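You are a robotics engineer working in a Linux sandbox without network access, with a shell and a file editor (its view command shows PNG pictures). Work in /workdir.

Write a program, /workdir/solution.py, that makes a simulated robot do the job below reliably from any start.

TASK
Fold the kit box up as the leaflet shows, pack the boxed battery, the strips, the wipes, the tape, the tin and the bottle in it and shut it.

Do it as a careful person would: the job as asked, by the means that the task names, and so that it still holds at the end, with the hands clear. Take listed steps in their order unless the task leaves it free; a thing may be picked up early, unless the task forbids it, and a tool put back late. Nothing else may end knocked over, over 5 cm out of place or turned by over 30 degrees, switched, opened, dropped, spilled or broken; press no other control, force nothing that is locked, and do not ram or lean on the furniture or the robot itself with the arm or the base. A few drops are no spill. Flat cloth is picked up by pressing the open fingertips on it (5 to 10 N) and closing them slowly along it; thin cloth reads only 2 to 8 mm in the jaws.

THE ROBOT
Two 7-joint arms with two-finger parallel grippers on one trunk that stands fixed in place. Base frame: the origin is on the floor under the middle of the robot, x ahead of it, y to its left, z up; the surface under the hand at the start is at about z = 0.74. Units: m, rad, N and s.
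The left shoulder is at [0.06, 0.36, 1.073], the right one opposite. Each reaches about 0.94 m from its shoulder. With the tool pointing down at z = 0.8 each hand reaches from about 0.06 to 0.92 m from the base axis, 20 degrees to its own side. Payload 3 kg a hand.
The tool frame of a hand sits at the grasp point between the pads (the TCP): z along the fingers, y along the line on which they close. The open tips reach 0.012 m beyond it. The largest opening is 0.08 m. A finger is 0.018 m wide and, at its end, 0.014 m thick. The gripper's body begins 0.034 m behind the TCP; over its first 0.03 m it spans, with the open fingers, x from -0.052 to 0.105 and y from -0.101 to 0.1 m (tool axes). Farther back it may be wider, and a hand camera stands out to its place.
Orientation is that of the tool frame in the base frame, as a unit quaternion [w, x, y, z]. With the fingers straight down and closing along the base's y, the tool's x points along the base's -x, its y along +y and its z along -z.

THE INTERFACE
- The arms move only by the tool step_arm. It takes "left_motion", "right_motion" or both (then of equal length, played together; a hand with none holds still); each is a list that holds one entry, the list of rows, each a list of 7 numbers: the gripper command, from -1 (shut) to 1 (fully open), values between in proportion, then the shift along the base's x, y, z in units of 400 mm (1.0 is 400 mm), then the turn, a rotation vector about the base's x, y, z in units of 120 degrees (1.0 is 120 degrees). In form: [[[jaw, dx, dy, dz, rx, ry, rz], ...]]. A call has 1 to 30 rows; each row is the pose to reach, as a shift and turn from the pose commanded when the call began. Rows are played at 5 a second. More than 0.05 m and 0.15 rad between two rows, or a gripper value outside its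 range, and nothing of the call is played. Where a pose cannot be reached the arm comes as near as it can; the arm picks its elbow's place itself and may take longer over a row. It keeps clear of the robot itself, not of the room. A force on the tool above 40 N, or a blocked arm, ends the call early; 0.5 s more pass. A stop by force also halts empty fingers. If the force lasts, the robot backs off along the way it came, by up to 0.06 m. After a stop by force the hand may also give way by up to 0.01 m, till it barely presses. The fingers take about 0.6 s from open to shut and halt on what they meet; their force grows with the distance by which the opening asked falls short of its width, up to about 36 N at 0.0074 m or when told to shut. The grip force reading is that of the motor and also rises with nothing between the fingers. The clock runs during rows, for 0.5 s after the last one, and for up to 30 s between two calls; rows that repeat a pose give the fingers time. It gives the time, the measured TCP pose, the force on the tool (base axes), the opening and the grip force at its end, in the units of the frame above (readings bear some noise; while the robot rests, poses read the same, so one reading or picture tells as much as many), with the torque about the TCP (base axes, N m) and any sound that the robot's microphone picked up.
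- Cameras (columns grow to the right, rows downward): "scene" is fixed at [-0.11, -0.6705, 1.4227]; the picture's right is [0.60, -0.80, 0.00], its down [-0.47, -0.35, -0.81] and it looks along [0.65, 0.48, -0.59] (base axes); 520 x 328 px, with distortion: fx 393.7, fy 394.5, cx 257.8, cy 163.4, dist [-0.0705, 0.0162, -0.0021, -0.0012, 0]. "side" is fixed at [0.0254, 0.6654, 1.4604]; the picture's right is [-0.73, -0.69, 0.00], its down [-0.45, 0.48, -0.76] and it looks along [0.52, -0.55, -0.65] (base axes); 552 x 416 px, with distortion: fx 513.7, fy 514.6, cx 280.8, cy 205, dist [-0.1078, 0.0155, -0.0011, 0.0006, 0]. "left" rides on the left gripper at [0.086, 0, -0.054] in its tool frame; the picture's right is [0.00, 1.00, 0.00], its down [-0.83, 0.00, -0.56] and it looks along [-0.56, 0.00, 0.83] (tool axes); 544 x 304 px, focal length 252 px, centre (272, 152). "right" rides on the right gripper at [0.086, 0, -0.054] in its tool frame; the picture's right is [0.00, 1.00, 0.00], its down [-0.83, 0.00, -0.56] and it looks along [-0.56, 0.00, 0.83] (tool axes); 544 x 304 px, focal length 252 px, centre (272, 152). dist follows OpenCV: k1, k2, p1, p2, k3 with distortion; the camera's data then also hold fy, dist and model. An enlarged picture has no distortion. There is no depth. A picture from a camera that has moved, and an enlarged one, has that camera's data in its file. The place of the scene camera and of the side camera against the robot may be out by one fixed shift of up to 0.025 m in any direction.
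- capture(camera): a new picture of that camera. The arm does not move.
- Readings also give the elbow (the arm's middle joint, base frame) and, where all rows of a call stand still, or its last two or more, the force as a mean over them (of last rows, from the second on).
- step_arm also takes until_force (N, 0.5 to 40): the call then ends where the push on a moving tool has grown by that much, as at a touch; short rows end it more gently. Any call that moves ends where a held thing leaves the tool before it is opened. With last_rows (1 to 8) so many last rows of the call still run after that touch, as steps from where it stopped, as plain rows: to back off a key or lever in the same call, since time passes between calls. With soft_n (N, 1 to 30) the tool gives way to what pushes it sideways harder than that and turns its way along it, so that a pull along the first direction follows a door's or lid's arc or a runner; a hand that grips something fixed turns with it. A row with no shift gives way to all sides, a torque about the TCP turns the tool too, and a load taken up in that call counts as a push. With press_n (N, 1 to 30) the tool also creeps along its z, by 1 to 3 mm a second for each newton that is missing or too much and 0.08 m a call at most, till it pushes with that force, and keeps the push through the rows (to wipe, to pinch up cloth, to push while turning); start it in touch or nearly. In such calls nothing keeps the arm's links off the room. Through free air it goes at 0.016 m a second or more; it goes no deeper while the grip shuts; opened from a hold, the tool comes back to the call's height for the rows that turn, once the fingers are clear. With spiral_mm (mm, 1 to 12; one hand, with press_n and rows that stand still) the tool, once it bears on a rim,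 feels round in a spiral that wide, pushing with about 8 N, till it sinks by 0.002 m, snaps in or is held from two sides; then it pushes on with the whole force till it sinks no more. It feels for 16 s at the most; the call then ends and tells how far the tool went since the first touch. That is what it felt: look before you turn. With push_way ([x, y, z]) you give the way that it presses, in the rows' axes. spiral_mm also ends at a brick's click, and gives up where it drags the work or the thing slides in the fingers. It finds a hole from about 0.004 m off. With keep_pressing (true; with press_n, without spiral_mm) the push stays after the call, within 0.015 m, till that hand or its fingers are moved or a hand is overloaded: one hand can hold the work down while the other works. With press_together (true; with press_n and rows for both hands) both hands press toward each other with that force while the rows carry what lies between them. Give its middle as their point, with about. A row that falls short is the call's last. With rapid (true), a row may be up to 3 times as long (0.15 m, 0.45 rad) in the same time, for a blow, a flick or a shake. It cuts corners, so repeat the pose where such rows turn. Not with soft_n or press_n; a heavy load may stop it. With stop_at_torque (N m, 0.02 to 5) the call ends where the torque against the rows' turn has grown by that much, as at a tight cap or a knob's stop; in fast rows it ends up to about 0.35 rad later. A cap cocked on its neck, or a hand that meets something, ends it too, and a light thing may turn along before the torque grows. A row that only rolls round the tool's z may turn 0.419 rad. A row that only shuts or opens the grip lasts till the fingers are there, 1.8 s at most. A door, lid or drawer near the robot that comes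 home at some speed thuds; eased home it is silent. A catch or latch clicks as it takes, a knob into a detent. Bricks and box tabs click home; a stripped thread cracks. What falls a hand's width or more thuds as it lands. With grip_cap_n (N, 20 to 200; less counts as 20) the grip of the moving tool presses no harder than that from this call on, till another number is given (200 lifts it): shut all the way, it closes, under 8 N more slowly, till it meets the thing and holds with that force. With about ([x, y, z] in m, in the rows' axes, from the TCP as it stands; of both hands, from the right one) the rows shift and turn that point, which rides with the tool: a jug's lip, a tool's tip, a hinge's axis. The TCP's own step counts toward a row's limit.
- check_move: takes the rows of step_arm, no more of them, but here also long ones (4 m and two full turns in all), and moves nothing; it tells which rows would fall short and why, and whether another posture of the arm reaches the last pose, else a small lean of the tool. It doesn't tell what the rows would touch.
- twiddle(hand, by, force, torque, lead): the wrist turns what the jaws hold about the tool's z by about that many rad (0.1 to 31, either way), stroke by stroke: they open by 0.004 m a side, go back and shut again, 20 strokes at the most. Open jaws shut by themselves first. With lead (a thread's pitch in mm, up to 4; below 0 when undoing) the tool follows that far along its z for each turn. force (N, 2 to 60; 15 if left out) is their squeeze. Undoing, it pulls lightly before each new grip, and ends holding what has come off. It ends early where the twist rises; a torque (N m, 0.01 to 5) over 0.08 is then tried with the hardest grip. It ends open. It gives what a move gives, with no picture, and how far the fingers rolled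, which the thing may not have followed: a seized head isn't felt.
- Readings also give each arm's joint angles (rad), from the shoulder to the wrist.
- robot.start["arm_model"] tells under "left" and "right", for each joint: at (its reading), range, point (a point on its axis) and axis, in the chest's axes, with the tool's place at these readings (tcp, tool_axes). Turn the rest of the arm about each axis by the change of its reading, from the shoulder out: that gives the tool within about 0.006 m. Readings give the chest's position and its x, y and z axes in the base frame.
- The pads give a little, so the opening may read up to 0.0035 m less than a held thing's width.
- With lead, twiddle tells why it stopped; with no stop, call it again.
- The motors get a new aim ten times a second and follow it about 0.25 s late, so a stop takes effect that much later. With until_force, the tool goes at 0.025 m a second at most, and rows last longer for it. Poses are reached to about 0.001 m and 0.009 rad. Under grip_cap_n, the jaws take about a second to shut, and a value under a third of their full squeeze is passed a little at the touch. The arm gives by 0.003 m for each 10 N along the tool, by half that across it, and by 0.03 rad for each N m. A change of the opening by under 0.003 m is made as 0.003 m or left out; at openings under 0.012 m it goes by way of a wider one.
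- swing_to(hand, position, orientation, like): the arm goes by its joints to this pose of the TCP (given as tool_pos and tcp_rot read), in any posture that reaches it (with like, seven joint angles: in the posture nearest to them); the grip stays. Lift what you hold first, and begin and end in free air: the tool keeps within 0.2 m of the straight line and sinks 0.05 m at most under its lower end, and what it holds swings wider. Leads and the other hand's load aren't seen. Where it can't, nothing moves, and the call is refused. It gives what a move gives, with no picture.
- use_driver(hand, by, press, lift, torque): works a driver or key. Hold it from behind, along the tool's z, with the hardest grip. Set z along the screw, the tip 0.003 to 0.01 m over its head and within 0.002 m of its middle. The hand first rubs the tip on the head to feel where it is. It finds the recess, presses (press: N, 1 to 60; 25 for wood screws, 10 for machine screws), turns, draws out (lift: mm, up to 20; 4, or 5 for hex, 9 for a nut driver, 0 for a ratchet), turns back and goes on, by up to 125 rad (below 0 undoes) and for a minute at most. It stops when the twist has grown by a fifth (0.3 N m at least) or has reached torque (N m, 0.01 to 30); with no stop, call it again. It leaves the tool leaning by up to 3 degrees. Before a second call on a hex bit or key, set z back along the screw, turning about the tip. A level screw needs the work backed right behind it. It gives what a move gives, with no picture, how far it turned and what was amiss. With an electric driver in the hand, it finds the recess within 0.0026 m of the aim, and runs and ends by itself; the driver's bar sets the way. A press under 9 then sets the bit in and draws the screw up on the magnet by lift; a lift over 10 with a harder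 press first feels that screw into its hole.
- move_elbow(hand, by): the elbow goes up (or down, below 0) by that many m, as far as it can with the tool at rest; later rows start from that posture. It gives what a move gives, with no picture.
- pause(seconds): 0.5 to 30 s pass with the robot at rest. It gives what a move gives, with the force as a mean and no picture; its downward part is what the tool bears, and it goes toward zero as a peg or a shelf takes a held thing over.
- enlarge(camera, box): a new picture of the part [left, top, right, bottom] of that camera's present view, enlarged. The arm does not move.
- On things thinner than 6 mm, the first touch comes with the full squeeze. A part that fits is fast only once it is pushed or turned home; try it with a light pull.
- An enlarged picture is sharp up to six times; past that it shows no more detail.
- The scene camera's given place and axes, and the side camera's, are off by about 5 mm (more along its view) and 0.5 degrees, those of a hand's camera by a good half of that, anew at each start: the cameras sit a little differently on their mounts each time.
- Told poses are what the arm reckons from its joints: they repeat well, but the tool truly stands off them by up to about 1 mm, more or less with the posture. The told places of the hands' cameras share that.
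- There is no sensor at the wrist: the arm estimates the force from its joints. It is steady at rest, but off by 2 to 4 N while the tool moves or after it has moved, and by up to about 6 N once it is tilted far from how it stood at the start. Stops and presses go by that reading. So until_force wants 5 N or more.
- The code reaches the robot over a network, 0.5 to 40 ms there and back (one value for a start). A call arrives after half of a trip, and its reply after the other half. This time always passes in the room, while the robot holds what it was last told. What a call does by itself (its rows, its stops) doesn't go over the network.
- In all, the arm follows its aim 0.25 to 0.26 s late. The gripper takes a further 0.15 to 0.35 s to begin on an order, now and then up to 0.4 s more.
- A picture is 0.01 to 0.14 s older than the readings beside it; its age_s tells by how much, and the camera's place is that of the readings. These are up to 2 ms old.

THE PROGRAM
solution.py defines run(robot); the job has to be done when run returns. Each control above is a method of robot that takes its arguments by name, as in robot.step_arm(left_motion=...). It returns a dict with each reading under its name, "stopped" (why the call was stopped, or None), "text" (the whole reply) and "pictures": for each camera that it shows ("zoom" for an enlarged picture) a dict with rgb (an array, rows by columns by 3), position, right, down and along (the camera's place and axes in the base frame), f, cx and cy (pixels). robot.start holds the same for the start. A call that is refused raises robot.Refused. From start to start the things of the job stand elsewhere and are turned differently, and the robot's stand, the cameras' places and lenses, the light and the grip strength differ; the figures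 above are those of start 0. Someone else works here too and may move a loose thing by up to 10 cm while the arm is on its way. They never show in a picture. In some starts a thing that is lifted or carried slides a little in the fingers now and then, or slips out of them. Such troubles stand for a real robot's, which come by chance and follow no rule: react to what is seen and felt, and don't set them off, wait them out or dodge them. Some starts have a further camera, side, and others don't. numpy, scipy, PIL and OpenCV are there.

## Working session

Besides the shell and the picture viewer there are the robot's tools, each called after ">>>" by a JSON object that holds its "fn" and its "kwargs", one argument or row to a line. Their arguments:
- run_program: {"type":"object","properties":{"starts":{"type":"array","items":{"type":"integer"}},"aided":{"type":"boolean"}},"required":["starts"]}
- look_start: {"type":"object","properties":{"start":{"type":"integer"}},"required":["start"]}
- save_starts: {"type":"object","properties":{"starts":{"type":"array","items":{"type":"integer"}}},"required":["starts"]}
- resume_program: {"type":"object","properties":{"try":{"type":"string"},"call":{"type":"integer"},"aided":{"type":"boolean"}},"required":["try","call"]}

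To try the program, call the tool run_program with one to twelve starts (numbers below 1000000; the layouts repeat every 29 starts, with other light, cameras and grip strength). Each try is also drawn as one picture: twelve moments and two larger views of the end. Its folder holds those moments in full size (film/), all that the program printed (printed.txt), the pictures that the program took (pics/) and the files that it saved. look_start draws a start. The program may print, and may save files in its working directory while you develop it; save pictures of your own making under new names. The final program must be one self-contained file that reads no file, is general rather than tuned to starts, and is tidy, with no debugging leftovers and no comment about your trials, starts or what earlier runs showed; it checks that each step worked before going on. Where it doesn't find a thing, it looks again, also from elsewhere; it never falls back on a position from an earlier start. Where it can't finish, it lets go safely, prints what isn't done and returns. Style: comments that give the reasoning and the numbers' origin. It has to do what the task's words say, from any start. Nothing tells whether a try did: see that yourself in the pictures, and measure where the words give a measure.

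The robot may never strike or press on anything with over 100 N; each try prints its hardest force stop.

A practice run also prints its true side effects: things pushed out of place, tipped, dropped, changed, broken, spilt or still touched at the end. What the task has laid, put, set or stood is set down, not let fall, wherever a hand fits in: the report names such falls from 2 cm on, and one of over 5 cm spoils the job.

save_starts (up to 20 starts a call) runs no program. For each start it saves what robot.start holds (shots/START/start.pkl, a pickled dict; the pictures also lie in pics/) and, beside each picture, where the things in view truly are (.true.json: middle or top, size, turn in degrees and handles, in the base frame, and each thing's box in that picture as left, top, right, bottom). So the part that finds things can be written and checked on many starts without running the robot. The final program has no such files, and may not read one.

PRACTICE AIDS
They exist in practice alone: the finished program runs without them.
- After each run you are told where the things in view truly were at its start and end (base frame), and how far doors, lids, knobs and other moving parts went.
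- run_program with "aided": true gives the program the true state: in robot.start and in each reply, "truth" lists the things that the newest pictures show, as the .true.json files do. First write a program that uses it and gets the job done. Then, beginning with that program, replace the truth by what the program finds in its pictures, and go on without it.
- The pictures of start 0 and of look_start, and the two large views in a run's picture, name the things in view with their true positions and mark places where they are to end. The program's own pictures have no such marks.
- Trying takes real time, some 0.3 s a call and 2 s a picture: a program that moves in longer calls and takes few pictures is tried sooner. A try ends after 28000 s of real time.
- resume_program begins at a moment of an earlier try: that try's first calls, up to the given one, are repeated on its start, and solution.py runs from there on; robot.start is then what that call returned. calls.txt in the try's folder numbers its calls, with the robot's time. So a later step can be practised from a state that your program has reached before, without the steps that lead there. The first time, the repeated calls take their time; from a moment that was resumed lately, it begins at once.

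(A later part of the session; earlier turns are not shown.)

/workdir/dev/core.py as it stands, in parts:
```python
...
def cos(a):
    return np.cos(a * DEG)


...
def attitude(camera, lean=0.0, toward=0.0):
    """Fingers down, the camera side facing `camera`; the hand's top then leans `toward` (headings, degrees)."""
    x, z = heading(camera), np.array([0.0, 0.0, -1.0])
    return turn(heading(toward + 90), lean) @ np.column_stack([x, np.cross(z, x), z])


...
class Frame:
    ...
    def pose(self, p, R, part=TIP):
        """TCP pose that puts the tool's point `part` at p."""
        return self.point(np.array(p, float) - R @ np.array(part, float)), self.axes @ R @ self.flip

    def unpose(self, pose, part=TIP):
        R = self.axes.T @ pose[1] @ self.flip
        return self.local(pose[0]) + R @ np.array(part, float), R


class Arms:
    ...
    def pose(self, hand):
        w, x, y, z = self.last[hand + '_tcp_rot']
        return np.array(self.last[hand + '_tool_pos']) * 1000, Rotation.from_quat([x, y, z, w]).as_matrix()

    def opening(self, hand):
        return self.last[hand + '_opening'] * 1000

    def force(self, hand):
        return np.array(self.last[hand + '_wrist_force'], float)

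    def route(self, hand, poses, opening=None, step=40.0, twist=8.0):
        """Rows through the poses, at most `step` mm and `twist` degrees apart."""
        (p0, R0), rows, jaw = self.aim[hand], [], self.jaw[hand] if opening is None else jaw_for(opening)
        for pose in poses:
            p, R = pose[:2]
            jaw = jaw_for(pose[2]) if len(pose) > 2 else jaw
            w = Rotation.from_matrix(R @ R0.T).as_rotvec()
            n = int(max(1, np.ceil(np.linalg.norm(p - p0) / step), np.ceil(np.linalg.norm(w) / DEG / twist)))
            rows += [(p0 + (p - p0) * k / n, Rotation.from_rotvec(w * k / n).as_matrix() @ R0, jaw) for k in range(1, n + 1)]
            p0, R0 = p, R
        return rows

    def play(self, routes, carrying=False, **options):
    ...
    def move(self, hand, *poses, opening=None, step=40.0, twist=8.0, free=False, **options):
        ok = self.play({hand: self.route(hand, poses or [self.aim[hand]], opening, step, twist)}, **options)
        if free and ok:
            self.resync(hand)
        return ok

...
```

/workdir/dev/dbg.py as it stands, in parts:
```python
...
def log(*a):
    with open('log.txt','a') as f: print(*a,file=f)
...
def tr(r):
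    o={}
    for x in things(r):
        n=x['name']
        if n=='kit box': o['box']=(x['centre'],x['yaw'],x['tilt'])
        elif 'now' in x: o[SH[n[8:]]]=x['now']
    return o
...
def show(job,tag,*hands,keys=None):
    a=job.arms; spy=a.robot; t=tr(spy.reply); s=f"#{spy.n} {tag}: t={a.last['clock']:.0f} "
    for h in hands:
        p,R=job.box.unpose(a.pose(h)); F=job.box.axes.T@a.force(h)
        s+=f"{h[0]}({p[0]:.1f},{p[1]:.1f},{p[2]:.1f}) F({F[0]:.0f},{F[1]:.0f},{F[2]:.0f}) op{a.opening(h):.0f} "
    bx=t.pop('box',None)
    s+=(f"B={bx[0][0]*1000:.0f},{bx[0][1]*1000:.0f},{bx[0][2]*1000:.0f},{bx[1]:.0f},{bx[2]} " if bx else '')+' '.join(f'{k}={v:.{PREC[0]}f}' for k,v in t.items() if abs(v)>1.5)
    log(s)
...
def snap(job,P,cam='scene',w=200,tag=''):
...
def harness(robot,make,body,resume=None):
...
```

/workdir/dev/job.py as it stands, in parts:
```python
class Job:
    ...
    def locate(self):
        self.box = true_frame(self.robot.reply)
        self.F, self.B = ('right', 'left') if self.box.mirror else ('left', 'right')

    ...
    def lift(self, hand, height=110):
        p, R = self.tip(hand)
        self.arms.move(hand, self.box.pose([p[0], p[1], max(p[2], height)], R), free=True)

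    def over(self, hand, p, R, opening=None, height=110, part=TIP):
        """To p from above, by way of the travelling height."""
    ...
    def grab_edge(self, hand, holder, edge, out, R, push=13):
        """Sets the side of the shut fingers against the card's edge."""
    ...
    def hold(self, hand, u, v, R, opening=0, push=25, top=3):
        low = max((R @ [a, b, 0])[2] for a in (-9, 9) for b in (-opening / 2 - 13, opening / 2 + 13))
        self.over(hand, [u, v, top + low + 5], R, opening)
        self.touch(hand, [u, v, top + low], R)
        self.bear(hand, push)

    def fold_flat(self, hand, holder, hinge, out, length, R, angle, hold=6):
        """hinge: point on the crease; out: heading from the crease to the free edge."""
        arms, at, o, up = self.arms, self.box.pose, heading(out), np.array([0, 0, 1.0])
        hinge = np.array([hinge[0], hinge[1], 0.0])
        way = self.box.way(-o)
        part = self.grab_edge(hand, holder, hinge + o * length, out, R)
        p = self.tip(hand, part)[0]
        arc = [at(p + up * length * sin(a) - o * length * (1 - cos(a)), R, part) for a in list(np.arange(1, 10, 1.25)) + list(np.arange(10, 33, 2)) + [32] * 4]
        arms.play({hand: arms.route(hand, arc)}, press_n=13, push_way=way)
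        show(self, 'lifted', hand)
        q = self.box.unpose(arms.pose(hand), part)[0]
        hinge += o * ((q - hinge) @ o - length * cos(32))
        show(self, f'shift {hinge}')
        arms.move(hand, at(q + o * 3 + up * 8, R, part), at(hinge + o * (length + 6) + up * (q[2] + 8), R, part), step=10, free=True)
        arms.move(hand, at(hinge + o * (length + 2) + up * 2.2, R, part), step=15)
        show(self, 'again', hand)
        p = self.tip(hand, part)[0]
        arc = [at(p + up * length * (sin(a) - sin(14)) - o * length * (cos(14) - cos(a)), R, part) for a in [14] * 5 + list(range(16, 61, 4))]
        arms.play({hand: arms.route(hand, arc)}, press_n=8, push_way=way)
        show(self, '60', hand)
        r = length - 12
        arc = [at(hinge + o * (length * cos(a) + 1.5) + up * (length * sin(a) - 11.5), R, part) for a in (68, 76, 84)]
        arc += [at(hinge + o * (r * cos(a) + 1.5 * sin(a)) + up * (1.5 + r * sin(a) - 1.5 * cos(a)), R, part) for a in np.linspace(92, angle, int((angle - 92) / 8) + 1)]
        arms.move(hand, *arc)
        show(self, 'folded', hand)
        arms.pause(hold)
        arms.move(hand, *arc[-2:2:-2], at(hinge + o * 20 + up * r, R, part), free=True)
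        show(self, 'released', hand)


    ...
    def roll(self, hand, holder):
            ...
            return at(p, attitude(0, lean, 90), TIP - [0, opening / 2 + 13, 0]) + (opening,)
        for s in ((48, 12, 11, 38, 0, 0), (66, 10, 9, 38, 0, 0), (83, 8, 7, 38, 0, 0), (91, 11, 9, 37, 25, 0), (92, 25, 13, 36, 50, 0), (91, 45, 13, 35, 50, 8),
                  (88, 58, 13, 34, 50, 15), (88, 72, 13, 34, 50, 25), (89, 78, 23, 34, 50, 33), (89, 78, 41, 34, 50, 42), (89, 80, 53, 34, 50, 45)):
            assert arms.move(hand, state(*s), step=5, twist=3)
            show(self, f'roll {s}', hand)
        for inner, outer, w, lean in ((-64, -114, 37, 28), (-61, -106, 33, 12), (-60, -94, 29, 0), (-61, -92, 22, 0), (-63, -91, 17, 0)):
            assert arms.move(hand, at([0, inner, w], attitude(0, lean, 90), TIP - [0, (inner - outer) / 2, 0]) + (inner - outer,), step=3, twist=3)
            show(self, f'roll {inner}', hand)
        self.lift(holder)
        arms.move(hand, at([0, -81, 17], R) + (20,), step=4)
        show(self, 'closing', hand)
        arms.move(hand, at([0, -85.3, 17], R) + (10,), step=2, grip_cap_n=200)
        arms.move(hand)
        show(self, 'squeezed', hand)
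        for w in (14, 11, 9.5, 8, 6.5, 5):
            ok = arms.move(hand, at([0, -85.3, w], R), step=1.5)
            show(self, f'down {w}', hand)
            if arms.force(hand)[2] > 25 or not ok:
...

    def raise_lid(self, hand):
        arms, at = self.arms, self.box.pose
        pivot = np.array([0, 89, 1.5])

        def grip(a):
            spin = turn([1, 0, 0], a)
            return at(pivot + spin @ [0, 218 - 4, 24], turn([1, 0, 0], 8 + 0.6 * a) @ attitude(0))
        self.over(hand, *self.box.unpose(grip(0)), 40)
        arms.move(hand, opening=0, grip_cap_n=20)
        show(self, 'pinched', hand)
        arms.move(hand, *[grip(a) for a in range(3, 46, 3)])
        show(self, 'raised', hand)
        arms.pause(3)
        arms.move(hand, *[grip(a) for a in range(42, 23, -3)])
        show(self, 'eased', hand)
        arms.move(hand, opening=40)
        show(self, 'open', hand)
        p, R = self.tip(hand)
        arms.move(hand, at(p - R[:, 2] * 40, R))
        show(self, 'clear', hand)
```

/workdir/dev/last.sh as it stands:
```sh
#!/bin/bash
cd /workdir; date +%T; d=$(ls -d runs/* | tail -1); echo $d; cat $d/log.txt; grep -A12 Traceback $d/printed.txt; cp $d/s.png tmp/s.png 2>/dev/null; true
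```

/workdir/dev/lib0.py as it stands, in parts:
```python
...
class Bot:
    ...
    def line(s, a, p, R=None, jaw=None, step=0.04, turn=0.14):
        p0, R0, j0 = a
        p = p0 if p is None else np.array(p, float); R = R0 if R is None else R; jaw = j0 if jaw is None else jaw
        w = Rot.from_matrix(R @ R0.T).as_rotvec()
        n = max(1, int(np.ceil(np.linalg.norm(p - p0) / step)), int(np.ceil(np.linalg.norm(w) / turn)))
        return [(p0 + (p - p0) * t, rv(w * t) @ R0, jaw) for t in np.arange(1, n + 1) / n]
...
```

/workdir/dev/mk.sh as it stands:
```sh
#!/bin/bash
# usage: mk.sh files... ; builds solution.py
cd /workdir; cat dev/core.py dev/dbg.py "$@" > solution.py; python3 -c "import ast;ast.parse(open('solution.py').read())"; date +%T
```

>>> {"fn": "resume_program", "kwargs": {
  "try": "runs/029_start16",
  "call": 131,
  "aided": true
}}

```text
start 16: the program ran to its end; ended at 261 s after 15 calls; force stops 0; side effects: kitbox front is still touched; kitbox inner is still touched; picture: runs/032_start16/film.png
truly, at the start (base frame, m): kit box middle [0.593, 0.012, 0.741], turned 180.0 degrees; boxed battery middle [0.48, 0.324, 0.748], turned 20.0 degrees; kit box inside top [0.593, 0.011, 0.743], turned 180.0 degrees; strips middle [0.586, -0.398, 0.748], turned 163.0 degrees; wipes middle [0.604, 0.345, 0.749], turned -67.0 degrees; tape middle [0.477, -0.376, 0.75], turned -120.0 degrees; tin middle [0.77, 0.323, 0.749], turned 167.0 degrees; bottle middle [0.746, -0.332, 0.749], turned 89.0 degrees; kit box lid flap middle [0.591, -0.315, 0.741], turned to 0.0 degrees (shut 90.0, open 0.0); kit box lid middle [0.592, -0.211, 0.741], turned to 0.0 degrees (shut 90.0, open 0.0); kit box left lid wing middle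 [0.713, -0.215, 0.741], turned to 0.0 degrees (shut 90.0, open 0.0); kit box right lid wing middle [0.47, -0.213, 0.741], turned to 0.0 degrees (shut 90.0, open 0.0); kit box back wall middle [0.592, -0.102, 0.741], turned to -0.0 degrees (shut 90.0, open 0.0); kit box inner wall middle [0.594, 0.183, 0.741], turned to -0.0 degrees (shut 90.0, open 0.0); kit box left back ear middle [0.724, -0.102, 0.741], turned to 0.0 degrees (shut 90.0, open 0.0); kit box right back ear middle [0.461, -0.101, 0.741], turned to 0.0 degrees (shut 90.0, open 0.0)
truly, at the end (base frame, m): kit box middle [0.583, 0.019, 0.741], turned -180.0 degrees; boxed battery middle [0.48, 0.324, 0.748], turned 20.0 degrees; kit box inside top [0.583, 0.017, 0.743], turned -180.0 degrees; wipes middle [0.604, 0.345, 0.749], turned -67.0 degrees; tape middle [0.477, -0.376, 0.75], turned -120.0 degrees; tin middle [0.77, 0.323, 0.749], turned 167.0 degrees; bottle middle [0.746, -0.332, 0.749], turned 89.0 degrees; kit box inner wall middle [0.583, 0.1, 0.77], turned to 111.6 degrees (shut 90.0, open 0.0); kit box front wall middle [0.583, 0.108, 0.767], turned to 89.8 degrees (shut 90.0, open 0.0); kit box wall top middle [0.583, 0.105, 0.793], turned to 62.8 degrees (shut 90.0, open 0.0); kit box right back ear middle [0.504, -0.069, 0.767], turned to 86.6 degrees (shut 90.0, open 0.0); kit box right front ear middle [0.504, 0.105, 0.768], turned to 89.8 degrees (shut 90.0, open 0.0); kit box back wall middle [0.584, -0.095, 0.742], turned to 0.0 degrees (shut 90.0, open 0.0); kit box right side middle [0.476, 0.019, 0.767], turned to 87.9 degrees (shut 90.0, open 0.0); kit box left side middle [0.69, 0.02, 0.767], turned to 87.9 degrees (shut 90.0, open 0.0); kit box left back ear middle [0.663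, -0.068, 0.767], turned to 86.6 degrees (shut 90.0, open 0.0)
truly, parts that move: kit box lid flap turns from 90 (shut) to 0 (open) degrees: 0 at the start, 0 to 0.1 on the way, 0.1 at the end; kit box lid turns from 90 (shut) to 0 (open) degrees: 0 at the start, 0 to 0 on the way, -0 at the end; kit box left lid wing turns from 90 (shut) to 0 (open) degrees: 0 at the start, 0 to 0.1 on the way, 0.1 at the end; kit box right lid wing turns from 90 (shut) to 0 (open) degrees: 0 at the start, 0 to 0.1 on the way, 0.1 at the end; kit box back wall turns from 90 (shut) to 0 (open) degrees: -0 at the start, -0 to -0 on the way, 0 at the end; kit box inner wall turns from 90 (shut) to 0 (open) degrees: -0 at the start, -0 to 112.5 on the way, 111.6 at the end; kit box left back ear turns from 90 (shut) to 0 (open) degrees: 0 at the start, 0 to 87.1 on the way, 86.6 at the end; kit box right back ear turns from 90 (shut) to 0 (open) degrees: 0 at the start, 0 to 87 on the way, 86.6 at the end
```

```bash
cd /workdir && dev/last.sh | cut -c1-230
```

```text
20:33:39
runs/032_start16
   #136 STOP stopped in row 1 (left hand): the held thing left the tool; the commanded pose is now the measured one
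#137 closing: t=258 l(-0.4,-81.9,17.4) F(-0,-0,1) op19 B=582,17,741,180,0 inner=103.0 front=89.0 top=62.1 RBe=86.8 RFe=89.5 Rs=87.6 Ls=87.6 LBe=86.8
#141 squeezed: t=260 l(-0.4,-86.1,16.8) F(0,-0,-0) op9 B=582,17,742,180,0 inner=112.5 front=90.1 top=67.5 RBe=86.7 RFe=89.7 Rs=88.2 Ls=88.2 LBe=86.7
43.7 9.0
#146 open: t=261 l(-0.5,-86.2,17.0) F(-0,0,3) op12 B=583,19,741,-180,0 inner=111.6 front=89.8 top=62.8 RBe=86.6 RFe=89.8 Rs=87.9 Ls=87.9 LBe=86.6
```

View /workdir/tmp/s.png

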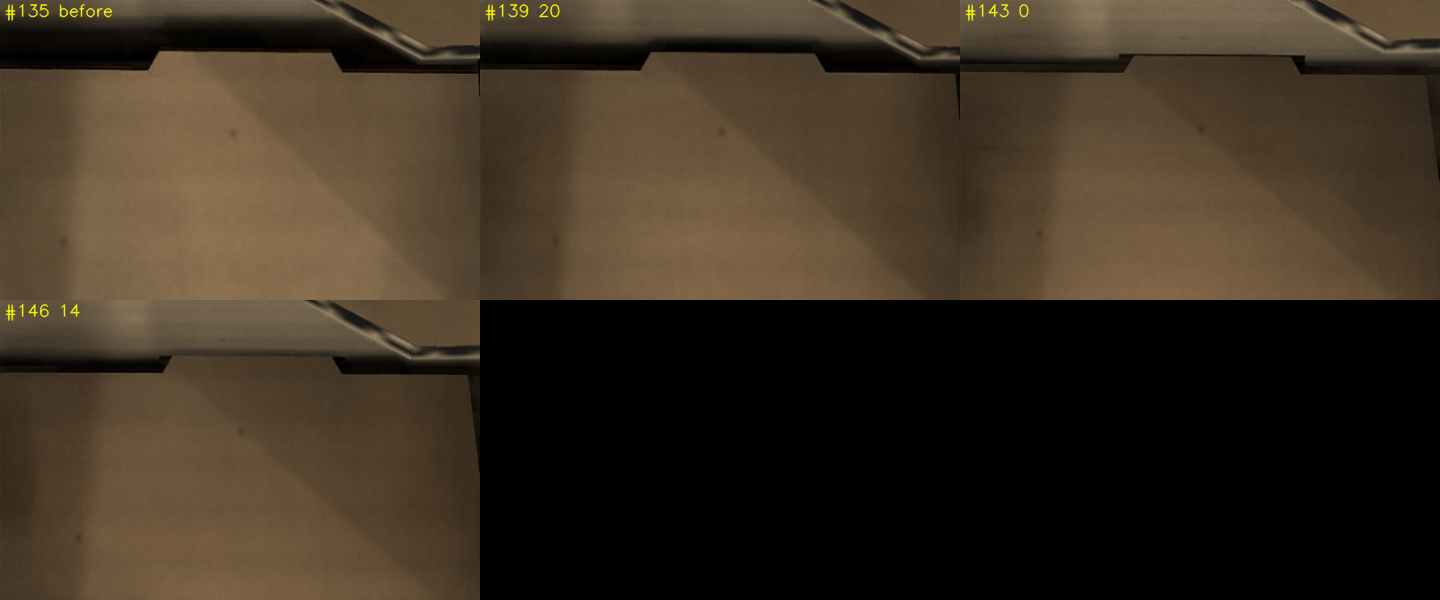

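```bash
cd /workdir && cat > dev/x.py <<'E'
def body(j):
    F,B=j.F,j.B; arms,at,R=j.arms,j.box.pose,attitude(0); PREC[0]=1
    j.lift(B)
    arms.move(B, at([58,90,50],attitude(90,20,90)),opening=80)
    arms.move(F, at([0, -81, 17], R) + (20,), step=4)
    arms.move(F, at([0, -85.7, 11], R), step=2)
    show(j,'closing',F)
    arms.move(F, at([0, -85.7, 11], R) + (8.2,), step=2, grip_cap_n=200)
    arms.move(F)
    show(j,'squeezed',F); log(arms.last['left_finger_force'],arms.opening(F))
    snap(j,[58,-82,15],B,35,'8.2')
    for w in (8, 5,3,1,-1,-3,-5):
        ok = arms.move(F, at([0, -85.7, w], R), step=1.5)
        show(j, f'down {w}', F); log(arms.last['left_finger_force'],arms.opening(F))
        if arms.force(F)[2] > 31 or not ok: break
    snap(j,[58,-82,15],B,35,'down')
    arms.move(F, opening=16)
    show(j,'open',F)
    snap(j,[58,-82,15],B,35,'16')
    arms.move(F, opening=40)
    show(j,'open',F)
    j.lift(F)
    show(j,'away',F)
    snap(j,[58,-82,15],B,35,'away')
def run(robot): harness(robot,Job,body,('029_start16',131))
E
dev/mk.sh dev/job.py dev/x.py
```

```text
20:34:20
```

>>> {"fn": "resume_program", "kwargs": {
  "try": "runs/029_start16",
  "call": 131,
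  "aided": true
}}

```text
start 16: the program ran to its end; ended at 272 s after 25 calls; force stops 0; side effects: kitbox front is still touched; kitbox inner is still touched; picture: runs/033_start16/film.png
truly, at the start (base frame, m): kit box middle [0.593, 0.012, 0.741], turned 180.0 degrees; boxed battery middle [0.48, 0.324, 0.748], turned 20.0 degrees; kit box inside top [0.593, 0.011, 0.743], turned 180.0 degrees; strips middle [0.586, -0.398, 0.748], turned 163.0 degrees; wipes middle [0.604, 0.345, 0.749], turned -67.0 degrees; tape middle [0.477, -0.376, 0.75], turned -120.0 degrees; tin middle [0.77, 0.323, 0.749], turned 167.0 degrees; bottle middle [0.746, -0.332, 0.749], turned 89.0 degrees; kit box lid flap middle [0.591, -0.315, 0.741], turned to 0.0 degrees (shut 90.0, open 0.0); kit box lid middle [0.592, -0.211, 0.741], turned to 0.0 degrees (shut 90.0, open 0.0); kit box left lid wing middle [0.713, -0.215, 0.741], turned to 0.0 degrees (shut 90.0, open 0.0); kit box right lid wing middle [0.47, -0.213, 0.741], turned to 0.0 degrees (shut 90.0, open 0.0); kit box back wall middle [0.592, -0.102, 0.741], turned to -0.0 degrees (shut 90.0, open 0.0); kit box inner wall middle [0.594, 0.183, 0.741], turned to -0.0 degrees (shut 90.0, open 0.0); kit box left back ear middle [0.724, -0.102, 0.741], turned to 0.0 degrees (shut 90.0, open 0.0); kit box right back ear middle [0.461, -0.101, 0.741], turned to 0.0 degrees (shut 90.0, open 0.0)
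truly, at the end (base frame, m): kit box middle [0.581, 0.038, 0.81], turned 180.0 degrees; boxed battery middle [0.48, 0.324, 0.748], turned 20.0 degrees; kit box inside top [0.581, 0.036, 0.811], turned 180.0 degrees; wipes middle [0.604, 0.345, 0.749], turned -67.0 degrees; tape middle [0.477, -0.376, 0.75], turned -120.0 degrees; tin middle [0.77, 0.323, 0.749], turned 167.0 degrees; bottle middle [0.746, -0.332, 0.749], turned 89.0 degrees; kit box inner wall middle [0.581, 0.096, 0.864], turned to 88.4 degrees (shut 90.0, open 0.0); kit box front wall middle [0.581, 0.121, 0.856], turned to 85.9 degrees (shut 90.0, open 0.0); kit box wall top middle [0.581, 0.113, 0.883], turned to 45.6 degrees (shut 90.0, open 0.0); kit box right back ear middle [0.501, -0.052, 0.814], turned to 86.4 degrees (shut 90.0, open 0.0); kit box back wall middle [0.58, -0.073, 0.783], turned to 2.0 degrees (shut 90.0, open 0.0); kit box lid middle [0.58, -0.18, 0.763], turned to 2.1 degrees (shut 90.0, open 0.0); kit box right side middle [0.473, 0.033, 0.834], turned to 86.7 degrees (shut 90.0, open 0.0); kit box left side middle [0.689, 0.032, 0.834], turned to 86.7 degrees (shut 90.0, open 0.0); kit box right lid wing middle [0.458, -0.182, 0.763], turned to 0.1 degrees (shut 90.0, open 0.0)
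truly, parts that move: kit box lid flap turns from 90 (shut) to 0 (open) degrees: 0 at the start, 0 to 0.1 on the way, 0.1 at the end; kit box lid turns from 90 (shut) to 0 (open) degrees: 0 at the start, 0 to 2.1 on the way, 2.1 at the end; kit box left lid wing turns from 90 (shut) to 0 (open) degrees: 0 at the start, 0 to 0.1 on the way, 0.1 at the end; kit box right lid wing turns from 90 (shut) to 0 (open) degrees: 0 at the start, 0 to 0.1 on the way, 0.1 at the end; kit box back wall turns from 90 (shut) to 0 (open) degrees: -0 at the start, -0.4 to 2 on the way, 2 at the end; kit box inner wall turns from 90 (shut) to 0 (open) degrees: -0 at the start, -0 to 113.3 on the way, 88.4 at the end; kit box left back ear turns from 90 (shut) to 0 (open) degrees: 0 at the start, 0 to 87.1 on the way, 86.7 at the end; kit box right back ear turns from 90 (shut) to 0 (open) degrees: 0 at the start, 0 to 87 on the way, 86.4 at the end
```

```bash
cd /workdir && dev/last.sh | cut -c1-230
```

```text
20:37:59
runs/033_start16
   #134 STOP stopped in row 1 (left hand): the held thing left the tool; the commanded pose is now the measured one
#136 closing: t=259 l(-0.3,-85.0,11.1) F(-0,3,4) op18 B=582,20,741,-180,0 inner=103.7 front=89.1 top=64.6 RBe=86.8 Rs=87.7 Ls=87.7 LBe=86.9
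#138 squeezed: t=261 l(-0.2,-85.4,10.5) F(-1,0,1) op9 B=582,17,742,180,0 front=90.1 inner=113.3 top=66.5 RBe=86.7 Rs=88.2 Ls=88.2 LBe=86.8
11.7 9.299999999999999
#141 down 8: t=262 l(-0.3,-85.4,10.4) F(2,-1,7) op9 B=582,17,741,180,0 front=90.1 inner=113.3 top=66.5 RBe=86.7 RFe=89.7 Rs=88.2 Ls=88.2 LBe=86.8
11.3 9.299999999999999
#142 down 5: t=262 l(-0.5,-85.4,10.2) F(4,-2,14) op9 B=582,17,741,180,0 front=90.1 inner=113.3 top=66.5 RBe=86.7 RFe=89.7 Rs=88.2 Ls=88.2 LBe=86.8
10.9 9.299999999999999
#143 down 3: t=263 l(-0.8,-85.3,9.2) F(5,-3,14) op9 B=582,17,742,180,0 front=90.1 inner=113.3 top=66.6 RBe=86.7 RFe=89.7 Rs=88.2 Ls=88.2 LBe=86.7
11.2 9.299999999999999
#144 down 1: t=264 l(-0.9,-85.2,9.2) F(5,-4,19) op9 B=582,17,742,180,0 front=90.1 inner=113.2 top=66.6 RBe=86.7 RFe=89.7 Rs=88.2 Ls=88.2 LBe=86.7
11.6 9.299999999999999
#145 down -1: t=265 l(-1.0,-85.2,9.2) F(6,-3,23) op9 B=582,17,742,180,0 front=90.1 inner=113.0 top=66.9 RBe=86.7 RFe=89.7 Rs=88.2 Ls=88.2 LBe=86.7
11.1 9.299999999999999
#146 down -3: t=266 l(-1.1,-85.2,9.1) F(8,-4,27) op9 B=582,17,742,180,0 front=90.1 inner=112.2 top=67.8 RBe=86.7 RFe=89.7 Rs=88.2 Ls=88.2 LBe=86.7
11.5 9.299999999999999
#147 down -5: t=267 l(-1.2,-85.2,8.7) F(9,-5,31) op9 B=582,17,742,180,0 front=90.0 inner=109.3 top=70.8 RBe=86.7 RFe=89.6 Rs=88.4 Ls=88.4 LBe=86.7
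11.0 9.299999999999999
#150 open: t=270 l(-1.0,-84.8,9.6) F(0,0,3) op16 B=582,19,741,180,0 front=89.4 inner=107.2 top=64.6 RBe=86.6 RFe=89.6 Rs=88.0 Ls=88.0 LBe=86.7
#153 open: t=271 l(-1.4,-85.5,9.9) F(0,1,4) op40 B=582,19,741,180,0 front=88.9 inner=95.9 top=61.0 RBe=86.6 RFe=89.5 Rs=87.4 Ls=87.4 LBe=86.7
#154 away: t=272 l(0.1,-85.9,109.6) F(-0,-0,0) op40 B=581,38,810,180,14 inner=88.5 front=85.9 top=45.6 RBe=86.4 back=2.0 RFe=89.1 lid=2.1 Rs=86.7 Ls=86.7
```

View /workdir/tmp/s.png

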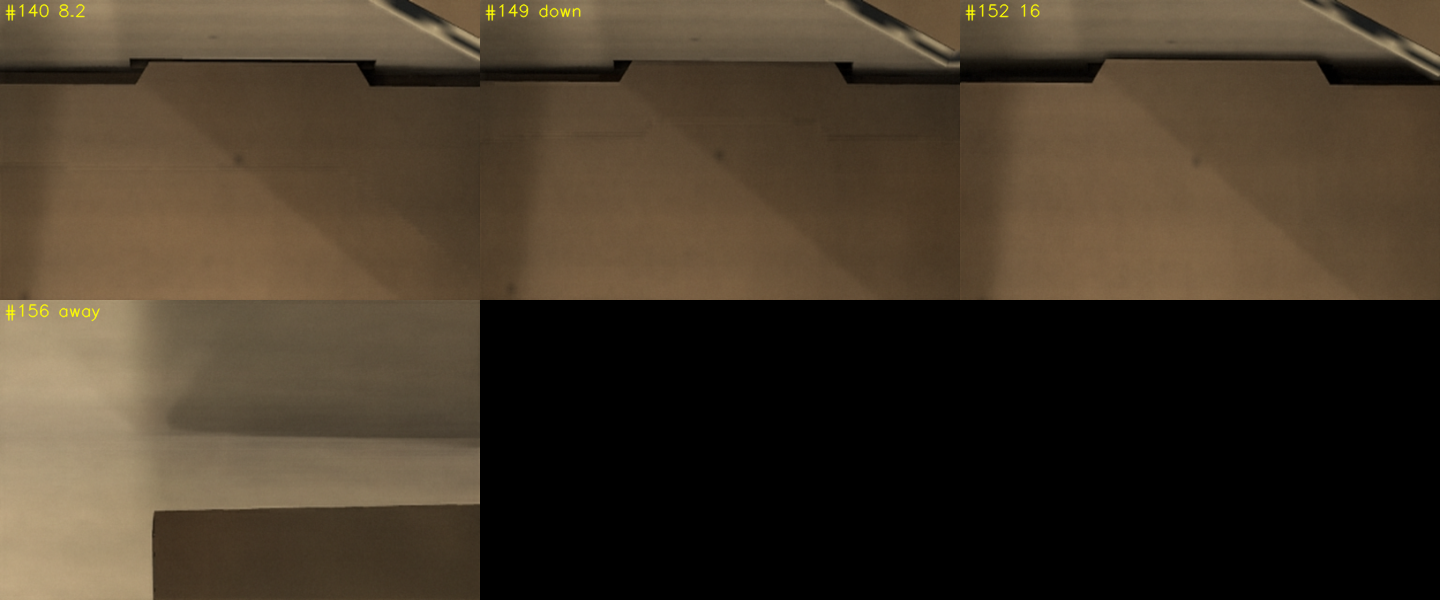

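```bash
cd /workdir
cat > dev/x.py <<'E'
def body(j):
    F,B=j.F,j.B; arms,at,R=j.arms,j.box.pose,attitude(0); PREC[0]=1
    j.lift(B)
    arms.move(F, at([0, -81, 17], R) + (20,), step=4)
    arms.move(F, at([0, -85.7, 11], R), step=2)
    arms.move(F, at([0, -85.7, 11], R) + (8.5,), step=2, grip_cap_n=200)
    arms.move(F)
    show(j,'squeezed',F); log(arms.last['left_finger_force'],arms.opening(F))
    for w in (-3,-5,-6.5):
        ok = arms.move(F, at([0, -85.7, w], R), step=1.5)
        show(j, f'down {w}', F); log(arms.last['left_finger_force'],arms.opening(F))
    for k in range(2):
        arms.move(F, *[at([0, -85.7, -6.5+0.1*(i%2)], R) for i in range(8)])
        show(j, f'stay', F)
    arms.move(F, *[at([0, -85.7, -6.5], attitude(0,2,a)) for a in (90,90,-90,-90,90,90,-90,-90)],at([0,-85.7,-6.5],R))
    show(j, f'rock', F)
    arms.play({F: arms.route(F, [arms.aim[F]] * 8, 12)}, press_n=30, push_way=[0,0,-1])
    show(j, f'press12', F); log(arms.last['left_finger_force'],arms.opening(F))
    arms.play({F: arms.route(F, [arms.aim[F]] * 8, 20)}, press_n=30, push_way=[0,0,-1])
    show(j, f'press20', F); log(arms.last['left_finger_force'],arms.opening(F))
    arms.move(F, opening=70)
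    show(j,'open',F)
    j.lift(F)
    show(j,'away',F)
def run(robot): harness(robot,Job,body,('029_start16',131))
E
dev/mk.sh dev/job.py dev/x.py
```

```text
20:39:40
```

>>> {"fn": "resume_program", "kwargs": {
  "try": "runs/029_start16",
  "call": 131,
  "aided": true
}}

```text
start 16: the program ran to its end; ended at 276 s after 16 calls; force stops 0; side effects: none; picture: runs/034_start16/film.png
truly, at the start (base frame, m): kit box middle [0.593, 0.012, 0.741], turned 180.0 degrees; boxed battery middle [0.48, 0.324, 0.748], turned 20.0 degrees; kit box inside top [0.593, 0.011, 0.743], turned 180.0 degrees; strips middle [0.586, -0.398, 0.748], turned 163.0 degrees; wipes middle [0.604, 0.345, 0.749], turned -67.0 degrees; tape middle [0.477, -0.376, 0.75], turned -120.0 degrees; tin middle [0.77, 0.323, 0.749], turned 167.0 degrees; bottle middle [0.746, -0.332, 0.749], turned 89.0 degrees; kit box lid flap middle [0.591, -0.315, 0.741], turned to 0.0 degrees (shut 90.0, open 0.0); kit box lid middle [0.592, -0.211, 0.741], turned to 0.0 degrees (shut 90.0, open 0.0); kit box left lid wing middle [0.713, -0.215, 0.741], turned to 0.0 degrees (shut 90.0, open 0.0); kit box right lid wing middle [0.47, -0.213, 0.741], turned to 0.0 degrees (shut 90.0, open 0.0); kit box back wall middle [0.592, -0.102, 0.741], turned to -0.0 degrees (shut 90.0, open 0.0); kit box inner wall middle [0.594, 0.183, 0.741], turned to -0.0 degrees (shut 90.0, open 0.0); kit box left back ear middle [0.724, -0.102, 0.741], turned to 0.0 degrees (shut 90.0, open 0.0); kit box right back ear middle [0.461, -0.101, 0.741], turned to 0.0 degrees (shut 90.0, open 0.0)
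truly, at the end (base frame, m): kit box middle [0.583, 0.017, 0.741], turned -180.0 degrees; boxed battery middle [0.48, 0.324, 0.748], turned 20.0 degrees; kit box inside top [0.583, 0.015, 0.743], turned -180.0 degrees; wipes middle [0.604, 0.345, 0.749], turned -67.0 degrees; tape middle [0.477, -0.376, 0.75], turned -120.0 degrees; tin middle [0.77, 0.323, 0.749], turned 167.0 degrees; bottle middle [0.746, -0.332, 0.749], turned 89.0 degrees; kit box wall top middle [0.583, 0.103, 0.792], turned to 88.1 degrees (shut 90.0, open 0.0); kit box inner wall middle [0.583, 0.099, 0.767], turned to 91.1 degrees (shut 90.0, open 0.0); kit box front wall middle [0.583, 0.106, 0.767], turned to 89.4 degrees (shut 90.0, open 0.0); kit box left front ear middle [0.661, 0.102, 0.767], turned to 89.6 degrees (shut 90.0, open 0.0); kit box lid middle [0.583, -0.207, 0.742], turned to -0.1 degrees (shut 90.0, open 0.0); kit box back wall middle [0.583, -0.098, 0.742], turned to 0.0 degrees (shut 90.0, open 0.0); kit box lid flap middle [0.583, -0.311, 0.742], turned to 0.1 degrees (shut 90.0, open 0.0); kit box right side middle [0.476, 0.017, 0.767], turned to 89.2 degrees (shut 90.0, open 0.0); kit box left side middle [0.69, 0.017, 0.767], turned to 89.2 degrees (shut 90.0, open 0.0)
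truly, parts that move: kit box lid flap turns from 90 (shut) to 0 (open) degrees: 0 at the start, 0 to 0.1 on the way, 0.1 at the end; kit box lid turns from 90 (shut) to 0 (open) degrees: 0 at the start, -0.1 to 0.1 on the way, -0.1 at the end; kit box left lid wing turns from 90 (shut) to 0 (open) degrees: 0 at the start, 0 to 0.1 on the way, 0.1 at the end; kit box right lid wing turns from 90 (shut) to 0 (open) degrees: 0 at the start, 0 to 0.1 on the way, 0.1 at the end; kit box back wall turns from 90 (shut) to 0 (open) degrees: -0 at the start, -0.3 to 0.1 on the way, 0 at the end; kit box inner wall turns from 90 (shut) to 0 (open) degrees: -0 at the start, -0 to 112.4 on the way, 91.1 at the end; kit box left back ear turns from 90 (shut) to 0 (open) degrees: 0 at the start, 0 to 0 on the way, 0 at the end; kit box right back ear turns from 90 (shut) to 0 (open) degrees: 0 at the start, 0 to 0 on the way, 0 at the end
```

```bash
cd /workdir && dev/last.sh | cut -c1-230
```

```text
20:41:18
runs/034_start16
   #133 STOP stopped in row 1 (left hand): the held thing left the tool; the commanded pose is now the measured one
#137 squeezed: t=258 l(-0.1,-86.2,10.8) F(1,1,2) op9 B=582,17,742,-180,0 front=90.1 inner=112.4 top=67.6 Ls=88.2 Rs=88.2
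18.0 9.0
#138 down -3: t=260 l(-0.8,-86.1,9.0) F(9,-8,28) op9 B=582,17,742,-180,0 front=90.1 inner=111.7 top=68.2 Ls=88.3 Rs=88.3
18.0 9.0
#139 down -5: t=261 l(-1.0,-86.0,8.8) F(11,-9,32) op9 B=582,17,742,-180,0 front=90.1 inner=111.2 top=68.8 Ls=88.3 Rs=88.3
18.0 9.0
#140 down -6.5: t=262 l(-1.1,-86.0,8.8) F(13,-10,35) op9 B=583,17,742,-180,0 front=90.1 inner=110.8 top=69.2 Ls=88.3 Rs=88.3
18.0 9.0
#141 stay: t=264 l(-1.3,-85.9,8.7) F(12,-9,34) op9 B=583,17,742,-180,0 front=90.0 inner=109.7 top=70.4 Ls=88.4 Rs=88.4
#142 stay: t=266 l(-1.6,-85.8,8.7) F(11,-9,34) op9 B=583,17,742,-180,0 front=90.0 inner=108.8 top=71.3 Ls=88.4 Rs=88.4
#143 rock: t=268 l(-2.0,-85.6,8.0) F(9,-7,28) op9 B=583,17,742,-180,0 front=89.8 inner=102.9 top=77.5 Ls=88.7 Rs=88.7
   #144 heard: click, click
#144 press12: t=270 l(-2.2,-83.7,7.0) F(11,-4,30) op12 B=583,17,741,-180,0 inner=91.4 front=90.5 top=87.8 Ls=89.1 Rs=89.1
0.2 12.200000000000001
#145 press20: t=273 l(-2.4,-83.7,7.0) F(9,-3,28) op20 B=583,17,741,-180,0 inner=90.8 front=90.5 top=88.3 Ls=89.2 Rs=89.2
0.0 20.299999999999997
#146 open: t=275 l(-2.9,-83.5,7.2) F(0,-1,0) op70 B=583,17,741,-180,0 inner=91.1 front=89.4 top=88.1 Ls=89.2 Rs=89.2
#147 away: t=276 l(0.6,-85.7,102.3) F(-1,-0,-2) op70 B=583,17,741,-180,0 top=88.1 inner=91.1 front=89.4 Rs=89.2 Ls=89.2
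```

```bash
cd /workdir
python3 - <<'E'
s=open('dev/job.py').read()
a=s.index("        self.lift(holder)\n        arms.move(hand, at([0, -81, 17]")
b=s.index("    def raise_lid")
s=s[:a]+"""
    def latch(self, hand, holder):
        arms, at, R = self.arms, self.box.pose, attitude(0)
        down = dict(press_n=30, push_way=[0, 0, -1])
        self.lift(holder)
        arms.move(hand, at([0, -81, 17], R) + (20,), step=4)
        clicks = 0
        for rock in (2, 2.5, 3, 3):
            arms.move(hand, at([0, -85.7, 11], R), step=2, free=True)
            arms.move(hand, *[at([0, -85.7, 11], R)] * 3, opening=8.3, grip_cap_n=200)
            show(self, 'squeezed', hand)
            arms.move(hand, at([0, -85.7, -1], R), step=1.5)
            show(self, 'down', hand)
            arms.play({hand: arms.route(hand, [at([0, -85.7, -1], attitude(0, rock * a, 90)) for a in (1, 1, -1, -1) * 3 + (0, 0)])}, **down)
            clicks += arms.heard('click')
            show(self, 'rocked', hand)
            arms.play({hand: arms.route(hand, [arms.aim[hand]] * 8, 12)}, **down)
            clicks += arms.heard('click')
            show(self, 'eased', hand)
            if clicks >= 2:
                break
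        arms.move(hand, opening=70)
        self.lift(hand)
        show(self, 'away', hand)
        assert clicks >= 2

"""+s[b:]
open('dev/job.py','w').write(s)
s=open('dev/core.py').read()
s=s.replace("    def route(self","""    def heard(self, sound):
        return sum(line.count(sound) for line in self.last['text'].splitlines() if line.startswith('heard'))

    def route(self""")
open('dev/core.py','w').write(s)
E
cat > dev/x.py <<'E'
def body(j):
    F,B=j.F,j.B
    j.latch(F,B)
    j.over(B,[0,360,110],attitude(90))
    snap(j,[0,100,30],'scene',250); j.locate(); show(j,'front done',F,B)
    j.hold(F,0,215,attitude(-90,22,-90))
    snap(j,[0,260,20],'side',150); j.locate(); show(j,'held',F,B)
    j.fold_flat(B,F,[0,307],90,41,attitude(90),168)
    assert tr(j.robot.reply)['flap']>60
    j.over(B,[130,300,110],attitude(90))
    j.hold(F,-25,165,attitude(0,12,-90))
    snap(j,[0,260,20],'side',150); j.locate(); show(j,'held',F,B)
    j.fold_flat(B,F,[102,272],0,41,attitude(90),168)
    assert tr(j.robot.reply).get('Rwing',99)>60
    j.over(B,[-130,300,110],attitude(90))
    j.hold(F,25,165,attitude(0,12,-90))
    snap(j,[0,260,20],'side',150); j.locate(); show(j,'held',F,B)
    j.fold_flat(B,F,[-102,272],180,41,attitude(90),168)
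    j.lift(B)
    j.hold(F,0,0,attitude(0))
    snap(j,[0,260,20],'side',150); j.locate(); show(j,'held',F,B)
def run(robot): harness(robot,Job,body,('029_start16',131))
E
dev/mk.sh dev/job.py dev/x.py
```

```text
20:41:46
```

>>> {"fn": "resume_program", "kwargs": {
  "try": "runs/029_start16",
  "call": 131,
  "aided": true
}}

```text
start 16: the program crashed; ended at 311 s after 32 calls; force stops 2, the hardest at 50 N; side effects: kitbox lid is still touched; picture: runs/035_start16/film.png
truly, at the start (base frame, m): kit box middle [0.593, 0.012, 0.741], turned 180.0 degrees; boxed battery middle [0.48, 0.324, 0.748], turned 20.0 degrees; kit box inside top [0.593, 0.011, 0.743], turned 180.0 degrees; strips middle [0.586, -0.398, 0.748], turned 163.0 degrees; wipes middle [0.604, 0.345, 0.749], turned -67.0 degrees; tape middle [0.477, -0.376, 0.75], turned -120.0 degrees; tin middle [0.77, 0.323, 0.749], turned 167.0 degrees; bottle middle [0.746, -0.332, 0.749], turned 89.0 degrees; kit box lid flap middle [0.591, -0.315, 0.741], turned to 0.0 degrees (shut 90.0, open 0.0); kit box lid middle [0.592, -0.211, 0.741], turned to 0.0 degrees (shut 90.0, open 0.0); kit box left lid wing middle [0.713, -0.215, 0.741], turned to 0.0 degrees (shut 90.0, open 0.0); kit box right lid wing middle [0.47, -0.213, 0.741], turned to 0.0 degrees (shut 90.0, open 0.0); kit box back wall middle [0.592, -0.102, 0.741], turned to -0.0 degrees (shut 90.0, open 0.0); kit box inner wall middle [0.594, 0.183, 0.741], turned to -0.0 degrees (shut 90.0, open 0.0); kit box left back ear middle [0.724, -0.102, 0.741], turned to 0.0 degrees (shut 90.0, open 0.0); kit box right back ear middle [0.461, -0.101, 0.741], turned to 0.0 degrees (shut 90.0, open 0.0)
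truly, at the end (base frame, m): kit box middle [0.584, 0.017, 0.742], turned 180.0 degrees; boxed battery middle [0.48, 0.324, 0.748], turned 20.0 degrees; kit box inside top [0.584, 0.015, 0.743], turned 180.0 degrees; wipes middle [0.604, 0.345, 0.749], turned -67.0 degrees; tape middle [0.477, -0.376, 0.75], turned -120.0 degrees; tin middle [0.77, 0.323, 0.749], turned 167.0 degrees; bottle middle [0.746, -0.332, 0.749], turned 89.0 degrees; kit box lid middle [0.583, -0.207, 0.741], turned to 0.0 degrees (shut 90.0, open 0.0); kit box lid flap middle [0.583, -0.311, 0.743], turned to 5.1 degrees (shut 90.0, open 0.0); kit box back wall middle [0.583, -0.098, 0.742], turned to -0.0 degrees (shut 90.0, open 0.0); kit box left lid wing middle [0.705, -0.21, 0.742], turned to 0.3 degrees (shut 90.0, open 0.0); kit box right lid wing middle [0.462, -0.21, 0.742], turned to 0.4 degrees (shut 90.0, open 0.0); kit box left back ear middle [0.662, -0.071, 0.767], turned to 86.8 degrees (shut 90.0, open 0.0); kit box right back ear middle [0.504, -0.071, 0.767], turned to 86.7 degrees (shut 90.0, open 0.0); kit box left side middle [0.69, 0.016, 0.767], turned to 89.1 degrees (shut 90.0, open 0.0); kit box right side middle [0.477, 0.017, 0.767], turned to 89.1 degrees (shut 90.0, open 0.0)
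truly, parts that move: kit box lid flap turns from 90 (shut) to 0 (open) degrees: 0 at the start, 0 to 5.9 on the way, 5.1 at the end; kit box lid turns from 90 (shut) to 0 (open) degrees: 0 at the start, 0 to 0.1 on the way, 0 at the end; kit box left lid wing turns from 90 (shut) to 0 (open) degrees: 0 at the start, 0 to 0.3 on the way, 0.3 at the end; kit box right lid wing turns from 90 (shut) to 0 (open) degrees: 0 at the start, 0 to 0.4 on the way, 0.4 at the end; kit box back wall turns from 90 (shut) to 0 (open) degrees: -0 at the start, -0.1 to -0 on the way, -0 at the end; kit box inner wall turns from 90 (shut) to 0 (open) degrees: -0 at the start, -0 to 111.5 on the way, 92.2 at the end; kit box left back ear turns from 90 (shut) to 0 (open) degrees: 0 at the start, 0 to 86.8 on the way, 86.8 at the end; kit box right back ear turns from 90 (shut) to 0 (open) degrees: 0 at the start, 0 to 86.7 on the way, 86.7 at the end
Traceback (most recent call last):
  File "solution.py", line 454, in run
    def run(robot): harness(robot,Job,body,('029_start16',131))
                    ~~~~~~~^^^^^^^^^^^^^^^^^^^^^^^^^^^^^^^^^^^^
  File "solution.py", line 224, in harness
    try: body(job)
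         ~~~~^^^^^
  File "solution.py", line 441, in body
    assert tr(j.robot.reply)['flap']>60
           ^^^^^^^^^^^^^^^^^^^^^^^^^^^^
AssertionError
```

```bash
cd /workdir && dev/last.sh | cut -c1-230
```

```text
20:44:45
runs/035_start16
   #133 STOP stopped in row 1 (left hand): the held thing left the tool; the commanded pose is now the measured one
#136 squeezed: t=257 l(-0.1,-86.0,10.8) F(1,0,2) op9 B=582,17,742,180,0 front=90 inner=111 top=69 Ls=88 Rs=88
#137 down: t=259 l(-0.4,-85.7,10.6) F(12,-5,29) op9 B=582,17,742,180,0 front=90 inner=112 top=68 Ls=88 Rs=88
#138 rocked: t=262 l(-1.2,-85.4,9.1) F(8,-6,29) op9 B=583,17,741,180,0 front=90 inner=110 top=70 Ls=88 Rs=88
   #139 heard: click, click
#139 eased: t=264 l(-1.5,-83.8,7.1) F(8,-5,30) op12 B=583,17,741,180,0 inner=92 front=90 top=87 Ls=89 Rs=89
#141 away: t=268 l(0.3,-86.3,102.9) F(-0,1,-2) op70 B=583,16,741,180,0 top=87 inner=92 front=89 Rs=89 Ls=89
#144 front done: t=272 l(-0.0,-87.1,102.9) F(-1,0,-1) op70 r(-0.4,358.1,110.2) F(-3,-2,-0) op0 B=583,16,741,180,0 top=87 inner=92 front=89 Ls=89 Rs=89 LBe=87 RBe=87
   #147 STOP touch
#149 held: t=279 l(-0.5,215.0,6.4) F(8,-9,25) op0 r(-0.1,357.9,110.7) F(-2,-2,-1) op0 B=583,16,741,180,0 LBe=87 RBe=87 Ls=89 Rs=89
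   #152 STOP touch
top 3.3000480144042736
#154 down: t=286 r(-0.1,361.7,1.1) F(-2,-2,0) op0 B=583,16,742,180,0 LBe=87 RBe=87 Ls=89 Rs=89
#155 met: t=288 r(-0.3,357.3,1.3) F(-1,4,2) op0 B=583,16,741,180,0 LBe=87 RBe=87 Ls=89 Rs=89
#156 preload: t=290 r(-0.3,357.3,1.3) F(-1,12,2) op0 B=583,16,741,180,0 LBe=87 RBe=87 Ls=89 Rs=89
#157 lifted: t=295 r(0.0,327.5,22.8) F(-3,-1,0) op0 B=583,16,741,180,0 flap=6 LBe=87 RBe=87 Ls=89 Rs=89
#157 shift [-1.42487483e-15  2.83730028e+02  0.00000000e+00]: t=295 B=583,16,741,180,0 flap=6 LBe=87 RBe=87 Ls=89 Rs=89
#159 again: t=297 r(-0.5,336.6,3.1) F(-1,2,3) op0 B=583,16,741,180,0 LBe=87 RBe=87 Ls=89 Rs=89
#160 60: t=300 r(-0.2,290.1,26.4) F(-2,10,-2) op0 B=583,16,742,180,0 flap=5 LBe=87 RBe=87 Ls=89 Rs=89
   #161 STOP stopped in row 12 (right hand): the force on the tool passed its limit at 50 N (the readings are from after the stop) (hand on the other arm); the commanded pos
#161 folded: t=304 r(-2.9,279.1,27.6) F(-1,2,-1) op0 B=583,16,742,180,0 flap=5 LBe=87 RBe=87 Ls=89 Rs=89
   #163 STOP stopped in row 3 (right hand): the force on the tool passed its limit at 48 N (the readings are from after the stop) (hand on the other arm); the commanded pose
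#163 released: t=311 r(-4.4,279.1,29.3) F(-2,2,1) op0 B=584,17,742,180,0 flap=5 LBe=87 RBe=87 Ls=89 Rs=89
Traceback (most recent call last):
  File "solution.py", line 454, in run
    def run(robot): harness(robot,Job,body,('029_start16',131))
                    ~~~~~~~^^^^^^^^^^^^^^^^^^^^^^^^^^^^^^^^^^^^
  File "solution.py", line 224, in harness
    try: body(job)
         ~~~~^^^^^
  File "solution.py", line 441, in body
    assert tr(j.robot.reply)['flap']>60
```

View /workdir/tmp/s.png

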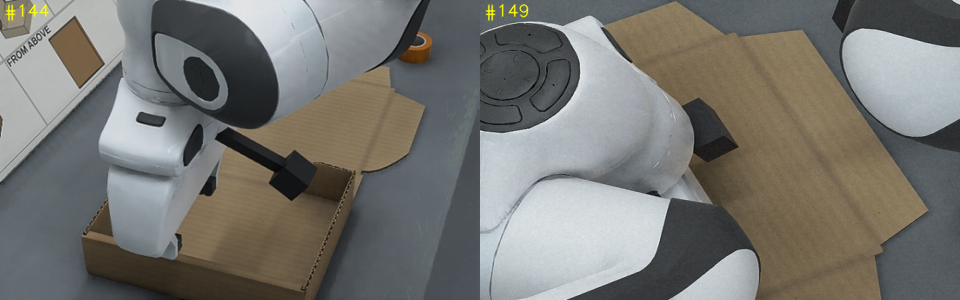

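```bash
cd /workdir && python3 - <<'E'
s=open('dev/job.py').read()
s=s.replace("def fold_flat(self, hand, holder, hinge, out, length, R, angle, hold=6):","def fold_flat(self, hand, holder, hinge, out, length, R, angle, hold=6, push=13):")
s=s.replace("part = self.grab_edge(hand, holder, hinge + o * length, out, R)","part = self.grab_edge(hand, holder, hinge + o * length, out, R, push)")
s=s.replace("""        arms.play({hand: arms.route(hand, arc)}, press_n=13, push_way=way)
        show(self, 'lifted', hand)
        q = self.box.unpose(arms.pose(hand), part)[0]
        hinge += o * ((q - hinge) @ o - length * cos(32))
""","""        arms.play({hand: arms.route(hand, arc)}, press_n=push, push_way=way)
        show(self, 'lifted', hand)
        q = self.box.unpose(arms.pose(hand), part)[0]
        shift = (q - hinge) @ o - length * cos(32)
        assert abs(shift) < 8
        hinge += o * shift
""")
s=s.replace("        arms.move(hand, *arc)\n        show(self, 'folded', hand)","        assert arms.move(hand, *arc)\n        show(self, 'folded', hand)")
open('dev/job.py','w').write(s)
E
cat > dev/x.py <<'E'
def body(j):
    F,B=j.F,j.B
    j.hold(F,0,195,attitude(-90,25,-90),push=30)
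    snap(j,[0,260,20],'side',150); j.locate(); show(j,'held',F,B)
    j.fold_flat(B,F,[0,307],90,41,attitude(90),168,push=22)
    assert tr(j.robot.reply)['flap']>60
    j.over(B,[130,300,110],attitude(90))
    snap(j,[0,260,20],'side',150); j.locate(); show(j,'held',F,B)
    j.fold_flat(B,F,[102,274],0,41,attitude(90),168,push=19)
    assert tr(j.robot.reply).get('Rwing',99)>60
    j.over(B,[-130,300,110],attitude(90))
    snap(j,[0,260,20],'side',150); j.locate(); show(j,'held',F,B)
    j.fold_flat(B,F,[-102,274],180,41,attitude(90),168,push=19)
    j.lift(B)
    j.hold(F,0,0,attitude(0))
    snap(j,[0,260,20],'scene',200); j.locate(); show(j,'held',F,B)
def run(robot): harness(robot,Job,body,('035_start16',144))
E
dev/mk.sh dev/job.py dev/x.py
```

```text
20:46:53
```

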